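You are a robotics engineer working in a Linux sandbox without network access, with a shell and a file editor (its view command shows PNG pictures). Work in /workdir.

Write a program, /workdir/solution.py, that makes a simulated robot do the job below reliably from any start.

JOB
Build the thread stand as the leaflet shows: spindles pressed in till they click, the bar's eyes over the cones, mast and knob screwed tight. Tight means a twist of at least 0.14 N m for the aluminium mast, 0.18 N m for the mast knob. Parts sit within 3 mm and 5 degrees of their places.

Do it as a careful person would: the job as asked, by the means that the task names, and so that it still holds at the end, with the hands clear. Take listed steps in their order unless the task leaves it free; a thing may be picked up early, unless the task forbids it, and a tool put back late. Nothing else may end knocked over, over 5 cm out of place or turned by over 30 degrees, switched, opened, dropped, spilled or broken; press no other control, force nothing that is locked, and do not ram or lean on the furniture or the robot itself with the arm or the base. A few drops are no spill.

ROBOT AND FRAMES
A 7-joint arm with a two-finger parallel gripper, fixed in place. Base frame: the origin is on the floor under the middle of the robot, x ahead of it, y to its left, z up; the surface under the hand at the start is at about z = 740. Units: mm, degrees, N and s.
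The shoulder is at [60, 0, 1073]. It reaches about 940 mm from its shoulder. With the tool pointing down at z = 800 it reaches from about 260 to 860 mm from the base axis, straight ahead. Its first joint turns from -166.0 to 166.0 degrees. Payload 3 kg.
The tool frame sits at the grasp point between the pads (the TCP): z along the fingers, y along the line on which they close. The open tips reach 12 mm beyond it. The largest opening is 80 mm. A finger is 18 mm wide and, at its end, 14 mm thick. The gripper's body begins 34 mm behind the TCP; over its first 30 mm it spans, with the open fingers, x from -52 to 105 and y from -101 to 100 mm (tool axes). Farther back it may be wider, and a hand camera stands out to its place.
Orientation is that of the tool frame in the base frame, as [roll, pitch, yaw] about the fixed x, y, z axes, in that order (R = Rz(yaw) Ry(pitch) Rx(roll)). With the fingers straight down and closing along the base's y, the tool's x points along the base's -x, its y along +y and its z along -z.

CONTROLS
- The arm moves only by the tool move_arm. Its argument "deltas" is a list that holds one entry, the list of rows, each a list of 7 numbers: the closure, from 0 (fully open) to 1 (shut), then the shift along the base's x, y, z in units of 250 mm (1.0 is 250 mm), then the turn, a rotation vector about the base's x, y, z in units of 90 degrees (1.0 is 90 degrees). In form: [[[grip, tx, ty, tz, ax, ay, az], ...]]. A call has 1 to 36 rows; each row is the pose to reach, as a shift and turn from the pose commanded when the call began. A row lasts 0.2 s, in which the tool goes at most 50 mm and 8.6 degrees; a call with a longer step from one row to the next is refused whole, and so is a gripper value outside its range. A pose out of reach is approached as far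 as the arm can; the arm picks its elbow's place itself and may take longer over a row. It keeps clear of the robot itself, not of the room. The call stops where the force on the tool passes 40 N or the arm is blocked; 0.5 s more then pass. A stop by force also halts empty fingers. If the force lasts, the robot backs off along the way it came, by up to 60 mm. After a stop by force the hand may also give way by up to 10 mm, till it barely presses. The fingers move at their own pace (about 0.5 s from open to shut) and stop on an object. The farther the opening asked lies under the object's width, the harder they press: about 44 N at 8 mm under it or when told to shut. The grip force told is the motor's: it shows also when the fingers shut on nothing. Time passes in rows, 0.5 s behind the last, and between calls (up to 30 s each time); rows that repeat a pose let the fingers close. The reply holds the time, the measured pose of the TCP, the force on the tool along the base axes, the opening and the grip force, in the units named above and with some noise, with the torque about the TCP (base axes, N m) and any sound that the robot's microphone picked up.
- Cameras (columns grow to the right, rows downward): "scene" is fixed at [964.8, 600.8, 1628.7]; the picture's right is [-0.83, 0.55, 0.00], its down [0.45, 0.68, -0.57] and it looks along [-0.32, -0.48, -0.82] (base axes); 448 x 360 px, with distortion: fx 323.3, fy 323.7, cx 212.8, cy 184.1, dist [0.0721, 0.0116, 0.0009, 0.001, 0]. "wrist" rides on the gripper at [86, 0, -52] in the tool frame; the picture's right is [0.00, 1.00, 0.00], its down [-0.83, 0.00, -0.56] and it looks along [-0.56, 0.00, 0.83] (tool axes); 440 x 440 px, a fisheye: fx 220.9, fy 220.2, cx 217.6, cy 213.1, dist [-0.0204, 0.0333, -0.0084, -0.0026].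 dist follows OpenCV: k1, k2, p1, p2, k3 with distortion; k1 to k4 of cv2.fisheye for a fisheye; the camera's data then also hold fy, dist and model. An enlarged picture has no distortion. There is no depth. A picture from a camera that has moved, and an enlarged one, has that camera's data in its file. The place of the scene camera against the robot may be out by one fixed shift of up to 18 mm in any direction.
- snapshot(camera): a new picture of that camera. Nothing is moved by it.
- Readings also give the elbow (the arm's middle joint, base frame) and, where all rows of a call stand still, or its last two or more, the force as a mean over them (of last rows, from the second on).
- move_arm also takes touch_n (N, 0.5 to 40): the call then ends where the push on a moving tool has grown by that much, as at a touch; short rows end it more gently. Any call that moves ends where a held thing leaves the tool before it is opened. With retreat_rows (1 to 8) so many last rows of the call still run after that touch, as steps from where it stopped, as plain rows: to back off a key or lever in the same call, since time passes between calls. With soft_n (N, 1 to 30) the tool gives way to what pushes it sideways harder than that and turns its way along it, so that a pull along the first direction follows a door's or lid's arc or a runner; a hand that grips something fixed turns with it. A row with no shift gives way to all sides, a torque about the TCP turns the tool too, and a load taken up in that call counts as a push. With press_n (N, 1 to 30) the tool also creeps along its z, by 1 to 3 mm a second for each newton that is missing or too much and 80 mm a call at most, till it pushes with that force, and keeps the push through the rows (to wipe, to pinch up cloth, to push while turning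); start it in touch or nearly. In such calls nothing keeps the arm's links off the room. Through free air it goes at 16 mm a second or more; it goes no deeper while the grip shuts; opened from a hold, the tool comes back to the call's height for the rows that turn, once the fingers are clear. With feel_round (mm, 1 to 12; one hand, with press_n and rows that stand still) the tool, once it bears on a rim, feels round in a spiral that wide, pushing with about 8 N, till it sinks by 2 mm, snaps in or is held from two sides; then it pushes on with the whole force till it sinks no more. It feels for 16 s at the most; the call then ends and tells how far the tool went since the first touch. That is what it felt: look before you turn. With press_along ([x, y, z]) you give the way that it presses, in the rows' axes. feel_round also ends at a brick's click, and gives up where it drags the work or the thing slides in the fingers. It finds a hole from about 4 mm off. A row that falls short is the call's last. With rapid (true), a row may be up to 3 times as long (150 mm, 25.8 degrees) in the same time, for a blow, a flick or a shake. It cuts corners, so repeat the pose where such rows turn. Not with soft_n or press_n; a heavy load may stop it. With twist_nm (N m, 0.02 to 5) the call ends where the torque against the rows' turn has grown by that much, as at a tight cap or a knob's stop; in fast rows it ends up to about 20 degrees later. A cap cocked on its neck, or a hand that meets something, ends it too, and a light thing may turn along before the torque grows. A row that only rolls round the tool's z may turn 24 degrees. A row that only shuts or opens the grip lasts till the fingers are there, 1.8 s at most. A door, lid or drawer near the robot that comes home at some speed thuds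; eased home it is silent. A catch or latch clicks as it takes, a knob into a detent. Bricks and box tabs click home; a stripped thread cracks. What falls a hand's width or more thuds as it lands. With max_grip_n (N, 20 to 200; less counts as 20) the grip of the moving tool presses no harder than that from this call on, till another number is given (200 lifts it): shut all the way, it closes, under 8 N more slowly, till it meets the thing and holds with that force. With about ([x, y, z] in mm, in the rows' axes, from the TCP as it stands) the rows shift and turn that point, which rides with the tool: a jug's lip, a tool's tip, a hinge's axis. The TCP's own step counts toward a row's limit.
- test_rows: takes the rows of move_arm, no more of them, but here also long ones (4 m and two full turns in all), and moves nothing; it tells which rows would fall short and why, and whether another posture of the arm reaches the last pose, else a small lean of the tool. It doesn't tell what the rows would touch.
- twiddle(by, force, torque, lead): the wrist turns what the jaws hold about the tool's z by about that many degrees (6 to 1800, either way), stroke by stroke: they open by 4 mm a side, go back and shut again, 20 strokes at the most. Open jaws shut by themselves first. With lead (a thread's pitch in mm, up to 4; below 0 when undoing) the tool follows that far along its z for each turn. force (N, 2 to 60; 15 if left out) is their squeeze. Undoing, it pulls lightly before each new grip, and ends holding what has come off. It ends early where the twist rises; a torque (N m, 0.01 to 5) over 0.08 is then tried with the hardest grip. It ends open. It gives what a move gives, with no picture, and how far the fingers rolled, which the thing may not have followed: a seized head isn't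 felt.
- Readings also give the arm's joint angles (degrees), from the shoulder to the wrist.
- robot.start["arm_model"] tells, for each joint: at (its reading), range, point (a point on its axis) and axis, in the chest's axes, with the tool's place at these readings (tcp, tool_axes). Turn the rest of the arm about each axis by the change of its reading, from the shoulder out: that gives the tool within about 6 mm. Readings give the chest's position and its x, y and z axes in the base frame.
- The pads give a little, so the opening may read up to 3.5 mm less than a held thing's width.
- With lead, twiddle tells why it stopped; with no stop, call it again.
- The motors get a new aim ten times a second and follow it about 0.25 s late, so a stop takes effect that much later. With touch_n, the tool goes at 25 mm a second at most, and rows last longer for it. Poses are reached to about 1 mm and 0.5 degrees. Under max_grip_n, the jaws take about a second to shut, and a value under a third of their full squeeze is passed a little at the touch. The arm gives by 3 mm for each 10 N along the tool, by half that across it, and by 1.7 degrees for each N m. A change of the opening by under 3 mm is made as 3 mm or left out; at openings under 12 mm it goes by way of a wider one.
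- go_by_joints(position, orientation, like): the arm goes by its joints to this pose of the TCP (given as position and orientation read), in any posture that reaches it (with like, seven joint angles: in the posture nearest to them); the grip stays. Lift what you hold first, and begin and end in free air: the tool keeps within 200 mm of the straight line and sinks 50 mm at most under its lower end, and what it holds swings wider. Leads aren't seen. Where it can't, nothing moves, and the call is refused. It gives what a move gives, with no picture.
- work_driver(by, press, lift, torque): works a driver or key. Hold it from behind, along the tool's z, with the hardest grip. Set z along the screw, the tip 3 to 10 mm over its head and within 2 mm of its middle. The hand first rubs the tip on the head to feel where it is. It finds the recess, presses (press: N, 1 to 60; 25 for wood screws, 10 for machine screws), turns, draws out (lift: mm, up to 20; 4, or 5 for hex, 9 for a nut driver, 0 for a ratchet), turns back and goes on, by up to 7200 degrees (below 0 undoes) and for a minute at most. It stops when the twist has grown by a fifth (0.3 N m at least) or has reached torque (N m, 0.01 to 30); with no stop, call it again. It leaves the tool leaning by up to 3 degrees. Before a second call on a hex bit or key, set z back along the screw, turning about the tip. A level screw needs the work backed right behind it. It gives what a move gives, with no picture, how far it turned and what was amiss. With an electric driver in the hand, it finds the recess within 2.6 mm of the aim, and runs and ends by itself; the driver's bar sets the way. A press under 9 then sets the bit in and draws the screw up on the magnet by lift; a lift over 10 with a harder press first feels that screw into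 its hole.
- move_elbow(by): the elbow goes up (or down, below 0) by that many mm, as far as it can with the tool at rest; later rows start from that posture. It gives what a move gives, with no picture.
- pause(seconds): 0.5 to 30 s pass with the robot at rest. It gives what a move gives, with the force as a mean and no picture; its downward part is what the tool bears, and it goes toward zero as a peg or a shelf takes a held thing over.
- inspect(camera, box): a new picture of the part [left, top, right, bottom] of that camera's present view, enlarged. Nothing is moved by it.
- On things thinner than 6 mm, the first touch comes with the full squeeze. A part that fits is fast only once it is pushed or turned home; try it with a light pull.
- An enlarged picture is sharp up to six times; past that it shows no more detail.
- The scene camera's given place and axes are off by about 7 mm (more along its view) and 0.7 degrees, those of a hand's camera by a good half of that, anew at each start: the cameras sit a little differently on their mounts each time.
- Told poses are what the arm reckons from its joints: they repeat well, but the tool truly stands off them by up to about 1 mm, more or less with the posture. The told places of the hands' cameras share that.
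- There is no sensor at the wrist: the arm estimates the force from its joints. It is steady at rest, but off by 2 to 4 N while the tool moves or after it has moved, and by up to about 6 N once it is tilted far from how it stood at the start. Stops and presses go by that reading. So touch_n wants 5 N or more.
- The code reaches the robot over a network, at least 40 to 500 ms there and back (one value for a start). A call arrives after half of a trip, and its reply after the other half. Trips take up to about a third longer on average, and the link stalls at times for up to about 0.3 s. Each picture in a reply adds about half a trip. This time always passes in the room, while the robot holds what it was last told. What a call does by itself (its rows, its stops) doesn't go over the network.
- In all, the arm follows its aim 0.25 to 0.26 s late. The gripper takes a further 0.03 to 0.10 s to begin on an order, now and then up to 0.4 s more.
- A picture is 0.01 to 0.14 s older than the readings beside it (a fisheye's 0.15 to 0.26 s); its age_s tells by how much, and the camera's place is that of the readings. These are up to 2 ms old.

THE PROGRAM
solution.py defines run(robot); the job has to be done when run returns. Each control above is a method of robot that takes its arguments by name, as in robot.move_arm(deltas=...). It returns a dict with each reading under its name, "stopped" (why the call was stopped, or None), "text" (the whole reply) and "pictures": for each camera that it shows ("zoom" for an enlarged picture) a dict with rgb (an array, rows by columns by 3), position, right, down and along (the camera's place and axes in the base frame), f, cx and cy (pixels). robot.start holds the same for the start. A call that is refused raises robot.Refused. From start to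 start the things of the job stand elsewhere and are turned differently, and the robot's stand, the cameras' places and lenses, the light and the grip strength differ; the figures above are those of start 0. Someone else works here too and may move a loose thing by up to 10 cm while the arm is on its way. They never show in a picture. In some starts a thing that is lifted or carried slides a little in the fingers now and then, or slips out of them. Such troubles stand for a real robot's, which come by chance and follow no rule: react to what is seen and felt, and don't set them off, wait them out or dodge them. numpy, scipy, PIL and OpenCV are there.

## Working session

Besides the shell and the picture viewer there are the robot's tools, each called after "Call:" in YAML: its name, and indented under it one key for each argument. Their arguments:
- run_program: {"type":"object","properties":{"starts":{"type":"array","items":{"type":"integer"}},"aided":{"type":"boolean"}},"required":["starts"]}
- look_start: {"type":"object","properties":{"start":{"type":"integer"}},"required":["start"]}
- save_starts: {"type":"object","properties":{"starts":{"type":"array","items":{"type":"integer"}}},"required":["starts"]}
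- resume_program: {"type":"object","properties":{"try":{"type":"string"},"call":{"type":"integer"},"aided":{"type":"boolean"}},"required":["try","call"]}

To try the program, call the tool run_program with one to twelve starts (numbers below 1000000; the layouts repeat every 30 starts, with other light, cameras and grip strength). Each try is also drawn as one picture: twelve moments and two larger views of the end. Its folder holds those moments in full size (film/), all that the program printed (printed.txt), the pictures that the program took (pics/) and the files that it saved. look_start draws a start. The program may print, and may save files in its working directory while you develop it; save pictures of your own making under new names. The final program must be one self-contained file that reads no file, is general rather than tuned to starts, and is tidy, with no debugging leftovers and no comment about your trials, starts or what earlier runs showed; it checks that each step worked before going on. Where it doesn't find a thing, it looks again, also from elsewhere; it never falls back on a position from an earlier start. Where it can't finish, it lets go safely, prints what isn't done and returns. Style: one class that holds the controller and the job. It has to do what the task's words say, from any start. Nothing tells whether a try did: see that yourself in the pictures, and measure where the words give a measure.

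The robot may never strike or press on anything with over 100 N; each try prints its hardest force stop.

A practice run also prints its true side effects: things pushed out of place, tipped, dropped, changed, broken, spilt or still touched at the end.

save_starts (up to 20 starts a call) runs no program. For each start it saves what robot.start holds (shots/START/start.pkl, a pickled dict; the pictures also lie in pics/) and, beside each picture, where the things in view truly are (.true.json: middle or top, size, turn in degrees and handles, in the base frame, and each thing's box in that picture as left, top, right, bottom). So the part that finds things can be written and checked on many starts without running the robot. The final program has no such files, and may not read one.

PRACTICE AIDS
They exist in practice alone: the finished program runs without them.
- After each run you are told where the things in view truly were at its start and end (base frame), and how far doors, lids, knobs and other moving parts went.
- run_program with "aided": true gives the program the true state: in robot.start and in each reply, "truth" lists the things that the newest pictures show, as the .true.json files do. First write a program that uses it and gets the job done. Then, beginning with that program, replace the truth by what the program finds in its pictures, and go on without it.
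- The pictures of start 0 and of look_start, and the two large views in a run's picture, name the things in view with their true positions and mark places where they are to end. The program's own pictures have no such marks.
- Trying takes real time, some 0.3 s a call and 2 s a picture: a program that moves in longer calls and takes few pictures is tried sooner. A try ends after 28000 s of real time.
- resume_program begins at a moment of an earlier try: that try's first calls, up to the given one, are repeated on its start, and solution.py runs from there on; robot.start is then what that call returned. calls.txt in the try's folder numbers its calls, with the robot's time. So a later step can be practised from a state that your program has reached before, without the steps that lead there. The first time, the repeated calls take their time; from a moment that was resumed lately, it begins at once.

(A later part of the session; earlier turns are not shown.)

```bash
cd /workdir; cat src/a_head.py src/b_motion.py
```

```text
"""Builds the thread stand in the leaflet's order: spindles, mast, holders, cones, bar, knob.

Lengths are in mm, angles in degrees, poses are 4 x 4 matrices in the base frame. A thing's own
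frame has its origin in the middle of its underside and z pointing to its top.
"""
import functools
import itertools
from collections import namedtuple

import cv2
import numpy as np
from scipy.sparse.csgraph import dijkstra
from scipy.spatial.transform import Rotation

UP = np.array([0.0, 0.0, 1.0])
TABLE = 740.0
BOARD = 8.0

# The foot: its x runs from the red marks to the blue ones.
SOCKET_X, SOCKET_TOP = 58.0, 30.0
# Where parts are kept on their board, the rack. The other board is the tray.
ON_RACK = {'first spindle': (-70, 45, 8), 'second spindle': (-10, 45, 8), 'mast': (62, 45, 8), 'bar': (-25, -45, 16)}
# The rack's empty mast socket holds the knob on its rim, high enough for turning it over.
CRADLE = (62, 45, 26)

# Bodies for the collision checks: rounds are (x, y, z0, z1, r0, r1), boxes (x0, x1, y0, y1, z0, z1).
ROUNDS = {
    'spindle': [(0, 0, 0, 105, 6, 6)],
    'mast': [(0, 0, 0, 20, 9, 9), (0, 0, 20, 148, 6, 6), (0, 0, 148, 174, 12, 12), (0, 0, 174, 192, 3, 3)],
    'holder': [(0, 0, 0, 3, 28, 28), (0, 0, 3, 32, 17.3, 15)],
    'cone': [(0, 0, 0, 6, 21, 21), (0, 0, 6, 99, 27, 18.7), (0, 0, 99, 105, 11.5, 11.5)],
    'knob': [(0, 0, 0, 16, 15, 15)],
    'foot': [(-58, 0, 16, 30, 13, 13), (58, 0, 16, 30, 13, 13), (0, 0, 16, 22, 12, 12), (0, 0, 22, 35, 4, 4)],
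    'rack': [(-70, 45, 8, 23, 13, 13), (-10, 45, 8, 23, 13, 13), (62, 45, 8, 28, 15.5, 15.5)],
}
BOXES = {
    'foot': [(-100, 100, -47.5, 47.5, 0, 16)],
    'bar': [(-70, 70, -10, 10, 0, 8)],
    'tray': [(-100, 100, -85, 85, 0, 8)],
    'rack': [(-100, 100, -85, 85, 0, 8), (-68, -60, -63, -27, 8, 16), (10, 18, -63, -27, 8, 16)],
}
# The leaflet is a wedge: its printed face rises from y = 0 and leans back along +y.
LEAFLET_HALF, LEAFLET_LEAN, LEAFLET_TOP, LEAFLET_DEPTH = 210.0, 153.0, 265.0, 193.0

# The hand in the tool frame, and one finger from its pad's face outward.
HAND_BOXES = [(-20, 20, -101, 101, -55, -34), (-23, 23, -101, 101, -80, -55), (-26, 26, -101, 103, -112, -80),
              (-13, 13, 44, 103, -128, -112), (-38, 38, -88, -20, -148, -111), (-52, -30, -17, 17, -84, -47),
              (76, 108, -12, 12, -84, -51), (26, 52, -5, 5, -100, -80), (52, 78, -5, 5, -89, -69)]
HAND_ROUNDS = [(0, 0, -160, -111, 45, 45), (0, 0, -111, -94, 32, 32)]
FINGER_BOXES = [(-9, 9, 0, 14, -7, 12), (-10, 10, 8, 21, -17, -7), (-11, 11, 11, 27, -34, -17)]
# About how far the hand moves for a degree of each joint.
JOINT_LEVERS = np.array([16.0, 16, 10, 10, 5, 5, 5])
CAMERA_AT = np.array([86.0, 0.0, -52.0])
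CAMERA_ALONG = np.array([-0.5629, 0.0, 0.8265])

# Colours as ranges of log(red / green), log(blue / green) and log(brightness / the picture's median).
COLOURS = {
    'red': (0.45, 9, -0.5, 0.4, -9, 9), 'blue': (-9, 0.1, 0.3, 9, -9, 9), 'yellow': (-0.1, 0.33, -9, -0.55, -9, 9),
    'orange': (0.37, 1.1, -9, -0.55, -9, 9), 'wood': (-0.02, 0.45, -1.0, -0.08, -0.6, 9),
    'white': (-0.06, 0.17, -0.2, 0.12, -0.05, 9), 'iron': (-0.03, 0.4, -0.3, 0.25, -9, 0.1),
    'metal': (-0.2, 0.3, -0.5, 0.2, -9, 9), 'mat': (-0.4, -0.02, -0.35, 0.1, -9, 9),
}
# What shows of a turned part: rings (z, r), flanks (z0, r0, z1, r1) and belts of colour (z, r, colour).
TURNED = {
    'spindle': ([(105, 5), (104, 6), (1, 6)], [(2, 6, 103, 6)], [(z, 6, 'wood') for z in (25, 50, 75, 100)]),
    'mast': ([(191.3, 2), (174, 12), (151, 12), (18, 9), (0, 9)],
             [(1, 9, 17, 9), (22, 6, 146, 6), (151, 12, 173, 12), (176, 3, 189, 3)],
             [(60, 6, 'metal'), (120, 6, 'metal'), (160, 12, 'metal')]),
    'holder': ([(31.1, 6.5), (32, 13.5), (3, 28), (0.5, 28), (0, 6.5)], [(4, 17.3, 30, 15)],
               [(32, 11, 'white'), (3, 23, 'white'), (0, 20, 'white'), (18, 16, 'white')]),
    'cone': ([(105, 11.5), (105, 10), (98.5, 17.5), (96, 18.7), (7.7, 26.9), (0, 20.8)],
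             [(9, 26.9, 95, 18.8), (100, 11.8, 105, 11.5)],
             [(15, 26.4, None), (40, 24, None), (65, 22, None), (90, 19.6, None)]),
    'knob': ([(16, 12.1), (12, 14.7), (0, 14.7), (0, 3)], [(1, 14.9, 11, 14.9)],
             [(16, 8, 'orange'), (6, 15, 'orange'), (0, 10, 'orange')]),
}
# How a thing may rest, as (tilt of its z, height of its middle), and the slack of its pose about that.
RESTS = {
    'spindle': [(0, 52.5), (90, 6)], 'mast': [(0, 96), (89, 11)], 'holder': [(0, 16), (115, 19), (180, 16)],
    'cone': [(0, 52.5), (95, 22.5), (180, 52.5)], 'knob': [(0, 8), (90, 15), (180, 8)], 'bar': [(0, 4), (90, 10)],
    'foot': [(0, 17.5)], 'tray': [(0, 4)], 'leaflet': [(0, LEAFLET_TOP / 2)],
}
# Let go at these leans, the squat parts rock to the nearest of their rests.
RIGHTING = {'holder': [(40, 30.5)], 'knob': [(40, 16), (100, 16)]}
FOUND, SEEN_IN_HAND = 0.27, 0.12
FLAT_SLACK = np.array([5.0, 5, 0, 0, 0, 3])
FREE_SLACK = np.array([4.0, 4, 4, 8, 8, 8])
HELD_SLACK = np.array([0.15, 0.4, 0.5, 0.1, 0.4, 0.1])
FLANK_WEIGHT = np.array([1, 0.15])
SLIDES = np.arange(-7.5, 26, 0.75)
SWINGS = 7 * np.sinh(np.arange(-70, 71) * 0.04)

# The steps in the leaflet's order, each with the place of its part on the foot.
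SEATS = {
    'first spindle': (-SOCKET_X, 0, 16), 'second spindle': (SOCKET_X, 0, 16), 'mast': (0, 0, 22),
    'first holder': (-SOCKET_X, 0, 30), 'second holder': (SOCKET_X, 0, 30),
    'red cone': (-SOCKET_X, 0, 33), 'blue cone': (SOCKET_X, 0, 33), 'bar': (0, 0, 197), 'knob': (0, 0, 205),
}
# How a part is handled: the points (x, z) to take it at; then, as heights over its seat, where it enters,
# where it is surely in and where the hand stops; last, the play of the fit.
Handling = namedtuple('Handling', 'points entry inside low play')
HANDLING = {
    'spindle': Handling([(0, 85), (0, 78), (0, 55), (8, 64), (10.5, 64), (10.5, 80), (10.5, 96)], 14, 7, 1.3, 1.8),
    'mast': Handling([(0, 168), (0, 160), (3.5, 112), (5.5, 112), (4.5, 130), (4.5, 90)], 13, 8.5, 5, 1.4),
    'holder': Handling([(0, 28), (0, 32), (0, 22), (0, 12)], 91, 75, 37, 1.8),
    'cone': Handling([(0, 86), (0, 77), (0, 62), (0, 46), (0, 30), (0, 17)], 88, 15, 0, 3.5),
    'bar': Handling([(0, 13.5), (0, 15), (24, 13.5), (-24, 13.5), (48, 14), (-48, 14), (68, 15.5), (-68, 15.5)], 17, 9, 0, 1.1),
    'knob': Handling([(0, 15), (0, 17.5), (0, 10), (0, 1), (0, -2), (3, 15), (3, -2)], 9, 7.9, 6.5, 1.1),
}
# A part's pose in the tool frame when it was gripped, and the way down in that frame.
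Pick = namedtuple('Pick', 'in_hand down')
GRIP_TILTS = (0, 6, 12, 24, 36, 48, 60, 75, 90, 115, 135, 155)
BAR_ROLLS = (0, 8, -8, 15, -15)
# The twist that counts as tight (N m), the thread's pitch and its length.
Thread = namedtuple('Thread', 'tight pitch length')
THREADS = {'mast': Thread(0.14, 1.25, 5.0), 'knob': Thread(0.18, 1.0, 6.0)}
FIRM_TWIST, MOST_TWIST = 0.31, 0.5
HOVER = 25.0


def unit(v):
    v = np.asarray(v, float)
    return v / (np.linalg.norm(v, axis=-1, keepdims=True) + 1e-12)


def turn(vector):
    """Rotation matrices for rotation vectors in degrees."""
    vector = np.asarray(vector, float)
    return Rotation.from_rotvec(vector.reshape(-1, 3), degrees=True).as_matrix().reshape(vector.shape + (3,))


def turn_vector(matrix):
    return Rotation.from_matrix(matrix.reshape(-1, 3, 3)).as_rotvec(degrees=True).reshape(matrix.shape[:-1])


def pose(place=(0, 0, 0), axes=np.eye(3)):
    place, axes = np.asarray(place, float), np.asarray(axes, float)
    out = np.zeros(np.broadcast_shapes(place.shape[:-1], axes.shape[:-2]) + (4, 4))
    out[..., :3, :3], out[..., :3, 3], out[..., 3, 3] = axes, place, 1.0
    return out


def shifted(poses, by):
    return pose(poses[..., :3, 3] + by, poses[..., :3, :3])


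def on_table(where):
    return shifted(where, (TABLE - where[2, 3]) * UP)


def apply(poses, points):
    return np.asarray(points, float) @ np.swapaxes(poses[..., :3, :3], -1, -2) + poses[..., None, :3, 3]


def yawed(yaw):
    return turn(np.multiply.outer(yaw, UP))


def tool_axes(yaw, tilt=0.0):
    """The tool pointing down with its x at this yaw, then tilted so that the camera's side rises."""
    return yawed(yaw) @ turn(np.multiply.outer(tilt, [0.0, -1.0, 0.0])) @ np.diag([1.0, -1.0, -1.0])


def swing(start, end):
    """The shortest rotation vector that takes one direction to another."""
    across = np.cross(start, end)
    angle = np.degrees(np.arctan2(np.linalg.norm(across, axis=-1), np.sum(start * end, axis=-1)))
    return unit(across) * angle[..., None]


def angle_between(a, b):
    return np.degrees(np.arccos(np.clip(np.sum(unit(a) * unit(b), axis=-1), -1, 1)))


def between(a, b, part):
    """Poses that lie these parts of the way from a to b."""
    part = np.asarray(part, float)[..., None]
    return pose(a[:3, 3] + part * (b - a)[:3, 3], turn(part * turn_vector(b[:3, :3] @ a[:3, :3].T)) @ a[:3, :3])


def near(a, b, distance, angle):
    return (np.linalg.norm(a[:3, 3] - b[:3, 3]) < distance
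            and np.linalg.norm(turn_vector(a[:3, :3] @ b[:3, :3].T)) < angle)


def skin(boxes=(), rounds=(), gap=8.0):
    """Points on the surface of these bodies."""
    def spread(a, b):
        return np.linspace(a, b, max(2, int(np.ceil(abs(b - a) / gap)) + 1))
    points = []
    for box in boxes:
        grid = np.array(list(itertools.product(*(spread(*box[i:i + 2]) for i in (0, 2, 4)))))
        points.append(grid[(np.isclose(grid, box[0::2]) | np.isclose(grid, box[1::2])).any(axis=1)])
    for x, y, z0, z1, r0, r1 in rounds:
        around = np.linspace(0, 2 * np.pi, max(8, int(2 * np.pi * r0 / gap)), endpoint=False)
        for z in spread(z0, z1):
            r = np.interp(z, (z0, z1), (r0, r1))
            points.append(np.c_[x + r * np.cos(around), y + r * np.sin(around), np.full(len(around), z)])
    return np.vstack(points)


def grouped(points, splits=6):
    """The points halved again and again into groups of near ones."""
    groups = np.resize(points, (1, -(-len(points) // 2 ** splits) * 2 ** splits, 3))
    for _ in range(splits):
        widest = np.ptp(groups, axis=1).argmax(axis=1)
        order = np.argsort(groups[np.arange(len(groups)), :, widest], axis=1)
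        groups = np.take_along_axis(groups, order[..., None], axis=1).reshape(2 * len(groups), -1, 3)
    return groups


def distance_to(kind, points):
    """Signed distance from points in a thing's own frame to its body."""
    def outside(*gaps):
        return np.sqrt(sum(np.maximum(g, 0) ** 2 for g in gaps)) + np.minimum(np.maximum.reduce(gaps), 0)
    x, y, z = np.moveaxis(points, -1, 0)
    if kind == 'leaflet':
        face = (z * LEAFLET_LEAN - y * LEAFLET_TOP) / np.hypot(LEAFLET_LEAN, LEAFLET_TOP)
        return outside(np.abs(x) - LEAFLET_HALF, np.maximum.reduce([face, z - LEAFLET_TOP, y - LEAFLET_DEPTH])) - 4
    gaps = [outside(np.maximum(x0 - x, x - x1), np.maximum(y0 - y, y - y1), np.maximum(z0 - z, z - z1))
            for x0, x1, y0, y1, z0, z1 in BOXES.get(kind, ())]
    gaps += [outside(np.hypot(x - cx, y - cy) - np.interp(z, (z0, z1), (r0, r1)), np.maximum(z0 - z, z - z1))
             for cx, cy, z0, z1, r0, r1 in ROUNDS.get(kind, ())]
    return np.minimum.reduce(gaps)


def ring(x, y, z, radius, count=16):
    around = np.linspace(0, 2 * np.pi, count, endpoint=False)
    cos, sin, zero = np.cos(around), np.sin(around), np.zeros(count)
    return np.c_[x + radius * cos, y + radius * sin, z + zero, -sin, cos, zero]


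def stroke(start, end, gap=6.0):
    """Points and directions along a straight edge."""
    way = np.subtract(end, start)
    count = max(2, int(np.linalg.norm(way) / gap))
    return np.c_[start + np.outer((np.arange(count) + 0.5) / count, way), np.tile(unit(way), (count, 1))]


def oblong(x, y, z, half_x, half_y, gap=6.0, corner=0.0):
    edges = [stroke((x - half_x + corner, y + s * half_y, z), (x + half_x - corner, y + s * half_y, z), gap) for s in (-1, 1)]
    edges += [stroke((x + s * half_x, y - half_y + corner, z), (x + s * half_x, y + half_y - corner, z), gap) for s in (-1, 1)]
    return np.vstack(edges)


def flat_look(kind):
    """The edges (points and directions) and the colour spots of a thing that is not turned."""
    def spots(xs, ys, z, colour):
        return [((x, y, z), colour) for x in xs for y in ys]
    if kind == 'foot':
        edges = [oblong(x, y, 16, 14, 4, 3.0) for x in (-SOCKET_X, SOCKET_X) for y in (-36, 36)]
        edges += [oblong(0, 0, 13, 100, 47.5, 9.0, 27)]
        edges += [ring(x, 0, SOCKET_TOP, r, 12) for x in (-SOCKET_X, SOCKET_X) for r in (13, 6.5)]
        colours = spots((-66, -50), (-36, 36), 16, 'red') + spots((50, 66), (-36, 36), 16, 'blue')
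        colours += spots((-85, -28, 28, 85), (-18, 18), 16, 'iron')
    elif kind == 'bar':
        holes = [(0, 3.5)] + [(x, r) for x in (-SOCKET_X, SOCKET_X) for r in (4, 6)]
        edges = [oblong(0, 0, z, 70, 10, 4.0) for z in (0, 8)] + [ring(x, 0, z, r, 12) for z in (0, 8) for x, r in holes]
        colours = [spot for ys, z in (((-4, 4), 0), ((-4, 4), 8), ((-10, 10), 4))
                   for spot in spots((-45, -30, -15, 15, 30, 45), ys, z, 'yellow')]
    elif kind == 'leaflet':
        corners = [[(x, 0, 1), (x, LEAFLET_LEAN, LEAFLET_TOP)] for x in (-LEAFLET_HALF, LEAFLET_HALF)]
        edges = [stroke(*side, 10.0) for side in corners] + [stroke(*side, 10.0) for side in zip(*corners)]
        colours = [spot for part in (0.03, 0.25, 0.5, 0.75, 0.97) for spot in
                   spots((-200, -140, -60, 60, 140, 200), [part * LEAFLET_LEAN], part * LEAFLET_TOP, 'white')]
    else:
        edges = [oblong(0, 0, BOARD, 100, 85, 9.0)]
        colours = spots((-90, -35, 30, 90), (-76, -10, 20, 76), BOARD, 'wood')
    return np.vstack(edges), colours


def turned_look(kind, eye):
    """The same for a turned part, seen from an eye in the plane of its x and z."""
    rings, flanks, belts = TURNED[kind]
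    edges = [ring(0, 0, z, r, int(12 + r)) for z, r in rings]
    for z0, r0, z1, r1 in flanks:
        cos = np.clip((r0 + (r1 - r0) / (z1 - z0) * (eye[2] - z0)) / eye[0], -1, 1)
        for sin in np.sqrt(1 - cos ** 2) * np.array([-1, 1]):
            edge = stroke((r0 * cos, r0 * sin, z0), (r1 * cos, r1 * sin, z1), 4.0)
            edges.append(edge * (1, 1, 1, *[sin != 0] * 3))
    return np.vstack(edges), [(point[:3], colour) for z, r, colour in belts for point in ring(0, 0, z, r, 7)]


def bearing_of(vector):
    return np.degrees(np.arctan2(vector[..., 1], vector[..., 0]))


def kind_of(name):
    return name.split()[-1]


class Setback(Exception):
    """A step did not work as planned; it may be tried again."""


class ThreadStandBuilder:

    def __init__(self, robot):
        self.robot = robot
        self.reading = robot.start
        self.aim = self.tool
        self.heard = ''
        model = robot.start['arm_model']
        chest = pose(robot.start['chest position'], np.array(robot.start['chest axes']).T)
        self.joint_zero = np.array(model['at'], float)
        self.joint_range = np.array(model['range'], float)
< truncated lines 307-373 >
... point
        return pose(shift, axes) @ self.tool_zero, points, directions

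    def converge(self, joints, goals, rounds, elbow_up=False):
        """Takes the least joint motion toward the goals, as the arm does. Gives joints and their room."""
        for _ in range(rounds + 1):
            tools, points, directions = self.forward(joints)
            miss = np.c_[(goals[:, :3, 3] - tools[:, :3, 3]) / 1000,
                         np.radians(turn_vector(goals[:, :3, :3] @ np.swapaxes(tools[:, :3, :3], 1, 2)))]
            slopes = np.concatenate([np.cross(directions, tools[:, None, :3, 3] - points) / 1000, directions], axis=2)
            if elbow_up:
                slopes[:, 2] = 0
            normal = np.swapaxes(slopes, 1, 2) @ slopes + 1e-4 * np.eye(6)
            step = np.degrees(slopes @ np.linalg.solve(normal, miss[..., None]))[..., 0]
            joints = joints + step / np.maximum(1, np.abs(step).max(axis=1, keepdims=True) / 30)
        if elbow_up:
            joints[:, 6] = (joints[:, 6] - self.joint_range[6].mean() + 180) % 360 + self.joint_range[6].mean() - 180
        return joints, np.where(np.abs(miss).max(axis=1) < 0.002, self.joint_room(joints), -90)

    def joint_room(self, joints):
        """The degrees left to a joint's limit, to a stretched elbow or to a folded wrist."""
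        room = np.minimum(joints - self.joint_range[:, 0], self.joint_range[:, 1] - joints).min(axis=1)
        return np.minimum.reduce([room, joints[:, 3] - 28, 145 - joints[:, 5]])

    def postures(self, goals):
        """Elbow-up joint angles for tool poses, with the degrees left to the nearest limit."""
        wrists = goals[:, :3, 3] - 200 * goals[:, :3, 2] - self.joint_points[0]
        bearing = bearing_of(wrists)
        seeds = np.tile([0.0, 20, 0, 100, 0, 60, 0], (len(goals), 1))
        seeds[:, 0], seeds[:, 6] = bearing, bearing + 180 - self.split(goals)[1]
        return self.converge(self.converge(seeds, goals, 10, elbow_up=True)[0], goals, 3)

    @staticmethod
    def split(poses):
        """A tool's orientation as the swing of its z from straight down, and the yaw before that swing."""
        lean = swing(-UP, poses[..., :3, 2])
        level = np.swapaxes(turn(lean), -1, -2) @ poses[..., :3, :3]
        return lean, bearing_of(level[..., 0])

    # ------------------------------------------------------------------ clearance

    def around(self):
        """The things that are not in the hand."""
        return {name: where for name, where in self.things.items() if name != self.held}

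    def clearance(self, tools, joints=None, opening=None, load=None, things=None, cap=30.0):
        """For each tool pose, the gap from hand, load (points in the tool frame) and arm to all around."""
        finger = self.finger_skin + (0, (self.opening if opening is None else opening) / 2, 0)
        own = np.vstack([self.hand_skin, finger, finger * (1, -1, 1)] + ([] if load is None else [load]))
        groups = grouped(own)
        middles = groups.mean(axis=1)
        centres, radii = apply(tools, middles), np.linalg.norm(groups - middles[:, None], axis=2).max(axis=1)
        gaps = np.minimum(cap, (tools[:, 2, :3] @ own.T).min(axis=1) + tools[:, 2, 3] - self.floor)
        if joints is not None:
            balls, sizes = self.arm_balls(joints)
            gaps = np.minimum(gaps, (balls[..., 2] - sizes).min(axis=1) - self.floor)
            centres, radii = np.concatenate([centres, balls], axis=1), np.r_[radii, sizes]
        for name, where in (self.around() if things is None else things).items():
            kind, back = kind_of(name), np.linalg.inv(where)
            low, high = self.bounds(kind)
            local = apply(back, centres)
            outside = np.maximum.reduce(np.moveaxis(np.maximum(low - local, local - high), -1, 0))
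            rows, columns = np.nonzero(outside < radii + gaps[:, None])
            if not len(rows):
                continue
            apart, hand = distance_to(kind, local[rows, columns]) - radii[columns], columns < len(groups)
            hand &= apart < gaps[rows]
            apart[hand] = distance_to(kind, apply(back @ tools[rows[hand]], groups[columns[hand]])).min(axis=1)
            np.minimum.at(gaps, rows, apart)
        return gaps

    @staticmethod
    @functools.cache
    def bounds(kind):
        if kind == 'leaflet':
            return np.array([-LEAFLET_HALF, 0, 0]) - 8, np.array([LEAFLET_HALF, LEAFLET_DEPTH, LEAFLET_TOP]) + 8
        boxes = list(BOXES.get(kind, ())) + [(x - r, x + r, y - r, y + r, z0, z1)
                                             for x, y, z0, z1, r, _ in ROUNDS.get(kind, ())]
        return np.min(boxes, axis=0)[0::2], np.max(boxes, axis=0)[1::2]

    def arm_balls(self, joints):
        """Balls that enclose the arm from the shoulder to the flange."""
        tools, points, directions = self.forward(joints)
        elbow, wrist, along, side = points[:, 3], points[:, 5], directions[:, 4], directions[:, 5]
        housing = [tools[:, :3, 3] - back * tools[:, :3, 2] for back in (180, 207, 235)]
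        balls = [(centre, 50) for centre in housing]
        balls += [(elbow + aside * directions[:, 3], 78) for aside in (-58, 0, 58)]
        balls += [(points[:, 1] + out * directions[:, 2], 80) for out in (150, 210, 270)]
        balls += [((housing[1] + wrist) / 2, 56)]
        balls += [(wrist - back * along + aside * side, size) for back, aside, size in
                  ((0, 0, 58), (0, 70, 58), (60, 82, 46), (115, 80, 46), (170, 55, 54), (215, 15, 60), (260, 0, 60),
                   (305, 0, 60))]
        return np.stack([centre for centre, _ in balls], axis=1), np.array([size for _, size in balls], float)

    @staticmethod
    def skin_of(name):
        return skin(BOXES.get(kind_of(name), ()), ROUNDS.get(kind_of(name), ()))

    def width_in(self, name, in_hand, margin=0.0):
        """How wide a part is between the pads, or within a margin about them."""
        x, y, z = apply(in_hand, skin(BOXES.get(kind_of(name), ()), ROUNDS.get(kind_of(name), ()), gap=3.0)).T
        return 2 * np.abs(y[(np.abs(x) < 9 + margin) & (np.abs(z - 3) < 9 + margin)]).max(initial=0)

    def opening_for(self, name, in_hand):
        """The opening with which the fingers pass a part. Those at the mast's shaft must pass its head too."""
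        return min(80.0, self.width_in(name, in_hand, 60.0 if name == 'mast' else 2.0) + 13)

    def load_points(self):
        """The held thing's surface in the tool frame."""
        return apply(self.in_hand, self.skin_of(self.held)) if self.held else None

    # ------------------------------------------------------------------ moving

    def line(self, start, end, spin=0, step=40.0, turn_step=7.5):
        """Poses from start (left out) to end; spin adds whole turns of yaw to the shorter way round."""
        (lean0, yaw0), (lean1, yaw1) = self.split(start), self.split(end)
        yaw = (yaw1 - yaw0 + 180) % 360 - 180 + 360 * spin
        shift = end[:3, 3] - start[:3, 3]
        count = max(np.linalg.norm(shift) / step, (abs(yaw) + np.linalg.norm(lean1 - lean0)) / turn_step, 1)
        part = np.linspace(0, 1, int(np.ceil(count)) + 1)[1:]
        return pose(start[:3, 3] + part[:, None] * shift,
                    turn(lean0 + part[:, None] * (lean1 - lean0)) @ tool_axes(yaw0 + part * yaw))

    def run_rows(self, poses, **options):
        """Drives the tool through these poses, easing into the last. Gives the reason if it was stopped.

        Rows count from the pose last commanded, which is kept in self.aim and checked against the readings.
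        """
        if not options:
            before = poses[-2] if len(poses) > 1 else self.aim
            poses = np.concatenate([poses[:-1], between(before, poses[-1], [0.6, 0.85, 0.95, 0.985, 1.0])])
        poses = np.concatenate([poses, poses[-1:]])
        for chunk in np.array_split(poses, 1 + len(poses) // 20):
            rows = np.c_[np.full(len(chunk), self.closure), (chunk - self.aim)[:, :3, 3] / 250,
                         turn_vector(chunk[:, :3, :3] @ self.aim[:3, :3].T) / 90]
            stopped = self.call('move_arm', deltas=[rows.tolist()], **options)['stopped']
            if stopped:
                return stopped
            self.aim = chunk[-1]
        if np.linalg.norm(self.reading['force']) < 4.5:
            self.aim = between(self.aim, self.tool, 0.25 if near(self.aim, self.tool, 1.8, 0.8) else 0.9)
        return None

    def slide(self, goal, step=15.0, **options):
        """A straight move that may end at a touch. Gives the reason if it was stopped."""
        return self.run_rows(self.line(self.aim, goal, step=step, turn_step=5.0), **options)

    def set_opening(self, width, **options):
        self.closure = float(np.clip(1 - width / 80, 0, 1))
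        return self.call('move_arm', deltas=[[[self.closure] + [0.0] * 6] * 2], **options)

    def routes(self, start, goal):
        """Corner poses of plain ways from start to goal, the low and short ones first, and the leg on which to turn."""
        low = min(start[2, 3], goal[2, 3])
        yield [start, goal], 0
        for height in (low + 30, low + 70, low + 120, low + 180, 1080, 1160, 1240):
            above = [shifted(end, UP * max(0, height - end[2, 3])) for end in (start, goal)]
            yield [start, *above, goal], 1
            for push in (70, 140) if 'leaflet' in self.things else ():
                outer = [shifted(end, -push * self.things['leaflet'][:3, 1]) for end in above]
                yield [start, above[0], *outer, above[1], goal], 2
            for pull in (70, 160):
                yield [start, *(shifted(end, -pull * unit(end[:3, 3] * (1, 1, 0))) for end in above), goal], 1

    def plain_ways(self, goal, goal_joints):
        """Rows along each of the routes, turning the way round that the last joint allows."""
        change = goal_joints - self.joints
        shortest = (self.split(goal)[1] - self.split(self.aim)[1] + 180) % 360 - 180
        spin = int(np.round((change[0] + change[2] - change[6] - shortest) / 360))
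        for corners, turning_leg in self.routes(self.aim, goal):
            yield np.concatenate([self.line(a, b, spin * (i == turning_leg), 30.0 if self.held else 45.0)
                                  for i, (a, b) in enumerate(zip(corners, corners[1:]))
                                  if i == turning_leg or not np.allclose(a, b, atol=0.01)])

    def winding_ways(self, goal, goal_joints, clear):
        """Rows along the shortest ways through a net of random postures, whose links are checked as they are needed."""
        random, count = np.random.default_rng(), 600
        spread = np.exp(random.uniform(np.log(15), np.log(200), (count, 1)))
        stops = between(self.aim, goal, np.clip(random.uniform(-0.6, 1.6, count), 0, 1))
        shifts, leans = spread * random.normal(size=(2, count, 3))
        shifts[:, 2] = np.abs(shifts[:, 2])
        stops = pose(stops[:, :3, 3] + shifts, turn(leans * (0.06, 0.06, 0.5)) @ stops[:, :3, :3])
        nodes, room = self.postures(stops)
        nodes = np.vstack([self.converge(self.bent_joints[None], self.aim[None], 3)[0], goal_joints,
                           nodes[room > 10][clear(stops[room > 10], nodes[room > 10], 3.0)]])
        lengths = np.abs(nodes[:, None] - nodes) @ JOINT_LEVERS
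        costs, legs = lengths ** 1.2 + 60, {}
        for _ in range(400):
            distances, onward = dijkstra(costs, indices=1, return_predecessors=True)
            if np.isinf(distances[0]):
                return
            links = [(0, onward[0])]
            while links[-1][1] != 1:
                links.append((links[-1][1], onward[links[-1][1]]))
            for a, b in links:
                if (a, b) not in legs:
                    joints = np.linspace(nodes[a], nodes[b], 2 + int(lengths[a, b] / 35))[1:]
                    legs[a, b] = self.forward(joints)[0]
                    if not clear(legs[a, b], joints, 1.0).all():
                        break
            else:
                yield np.concatenate([legs[link] for link in links])
                a, b = links[random.integers(len(links))]
            costs[a, b] = costs[b, a] = np.inf

    def find_way(self, goal, winding=False):
        """Rows to the goal that keep clear of all things and of the joints' limits, or None."""
        ends, load = np.array([self.aim, goal]), self.load_points()
        (goal_joints,), (goal_room,) = self.postures(goal[None])
        if goal_room < 0:
            return None
        end_gaps = self.clearance(ends, np.array([self.joints, goal_joints]), load=load)
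        least_room = min(3, self.joint_room(self.joints[None])[0] - 1)

        def clear(poses, joints, extra):
            away = np.linalg.norm(poses[:, None, :3, 3] - ends[:, :3, 3], axis=2)
            wanted = (end_gaps - 1.5 + slope * away + np.minimum(extra, away / 10)).min(axis=1, initial=most + extra)
            return self.clearance(poses, joints, load=load) >= wanted

        def passable(rows):
            fine = np.concatenate([self.line(a, b, step=12.0, turn_step=4.0) for a, b in zip([self.aim, *rows], rows)])
            if not clear(fine, None, 0.0).all():
                return False
            joints = [self.bent_joints[None]]
            for row in rows:
                after, room = self.converge(joints[-1], row[None], 3)
                if room[0] < least_room:
                    return False
                joints.append(after)
            return clear(rows, np.vstack(joints[1:]), -3.0).all()
        for most, slope in ((20, 0.05), (8, 0)):
            ways = self.winding_ways(goal, goal_joints, clear) if winding else self.plain_ways(goal, goal_joints)
            for rows in filter(passable, itertools.islice(ways, 40)):
                return rows
        return None

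    def lift_elbow(self, swivel=8.0):
        """Brings the elbow back to the top if it has swung aside by more than this. The tool stays where it is."""
        if abs(self.joints[2]) > 20:
            self.call('move_elbow', by=150)
        wanted = self.postures(self.aim[None])[0][0]
        halfway = self.forward((self.joints + wanted)[None] / 2)[0][0]
        if abs(self.joints[2]) > swivel and near(halfway, self.aim, 10, 4) and np.abs(wanted - self.joints).max() < 60:
            self.aim = self.tool
            self.call('go_by_joints', position=self.reading['position'], orientation=self.reading['orientation'],
                      like=wanted.tolist())

    def travel(self, goal):
        """Takes the tool to a pose in free air."""
        for swivel, winding in ((30, False), (8, True), (0, True)):
            self.lift_elbow(swivel)
            rows = self.find_way(goal, winding)
            if rows is not None:
                return self.follow(rows)
        raise Setback('no clear way')

    def follow(self, rows):
        stopped = self.run_rows(rows)
        if stopped:
            raise Setback(f'stopped on the way: {stopped}')
```

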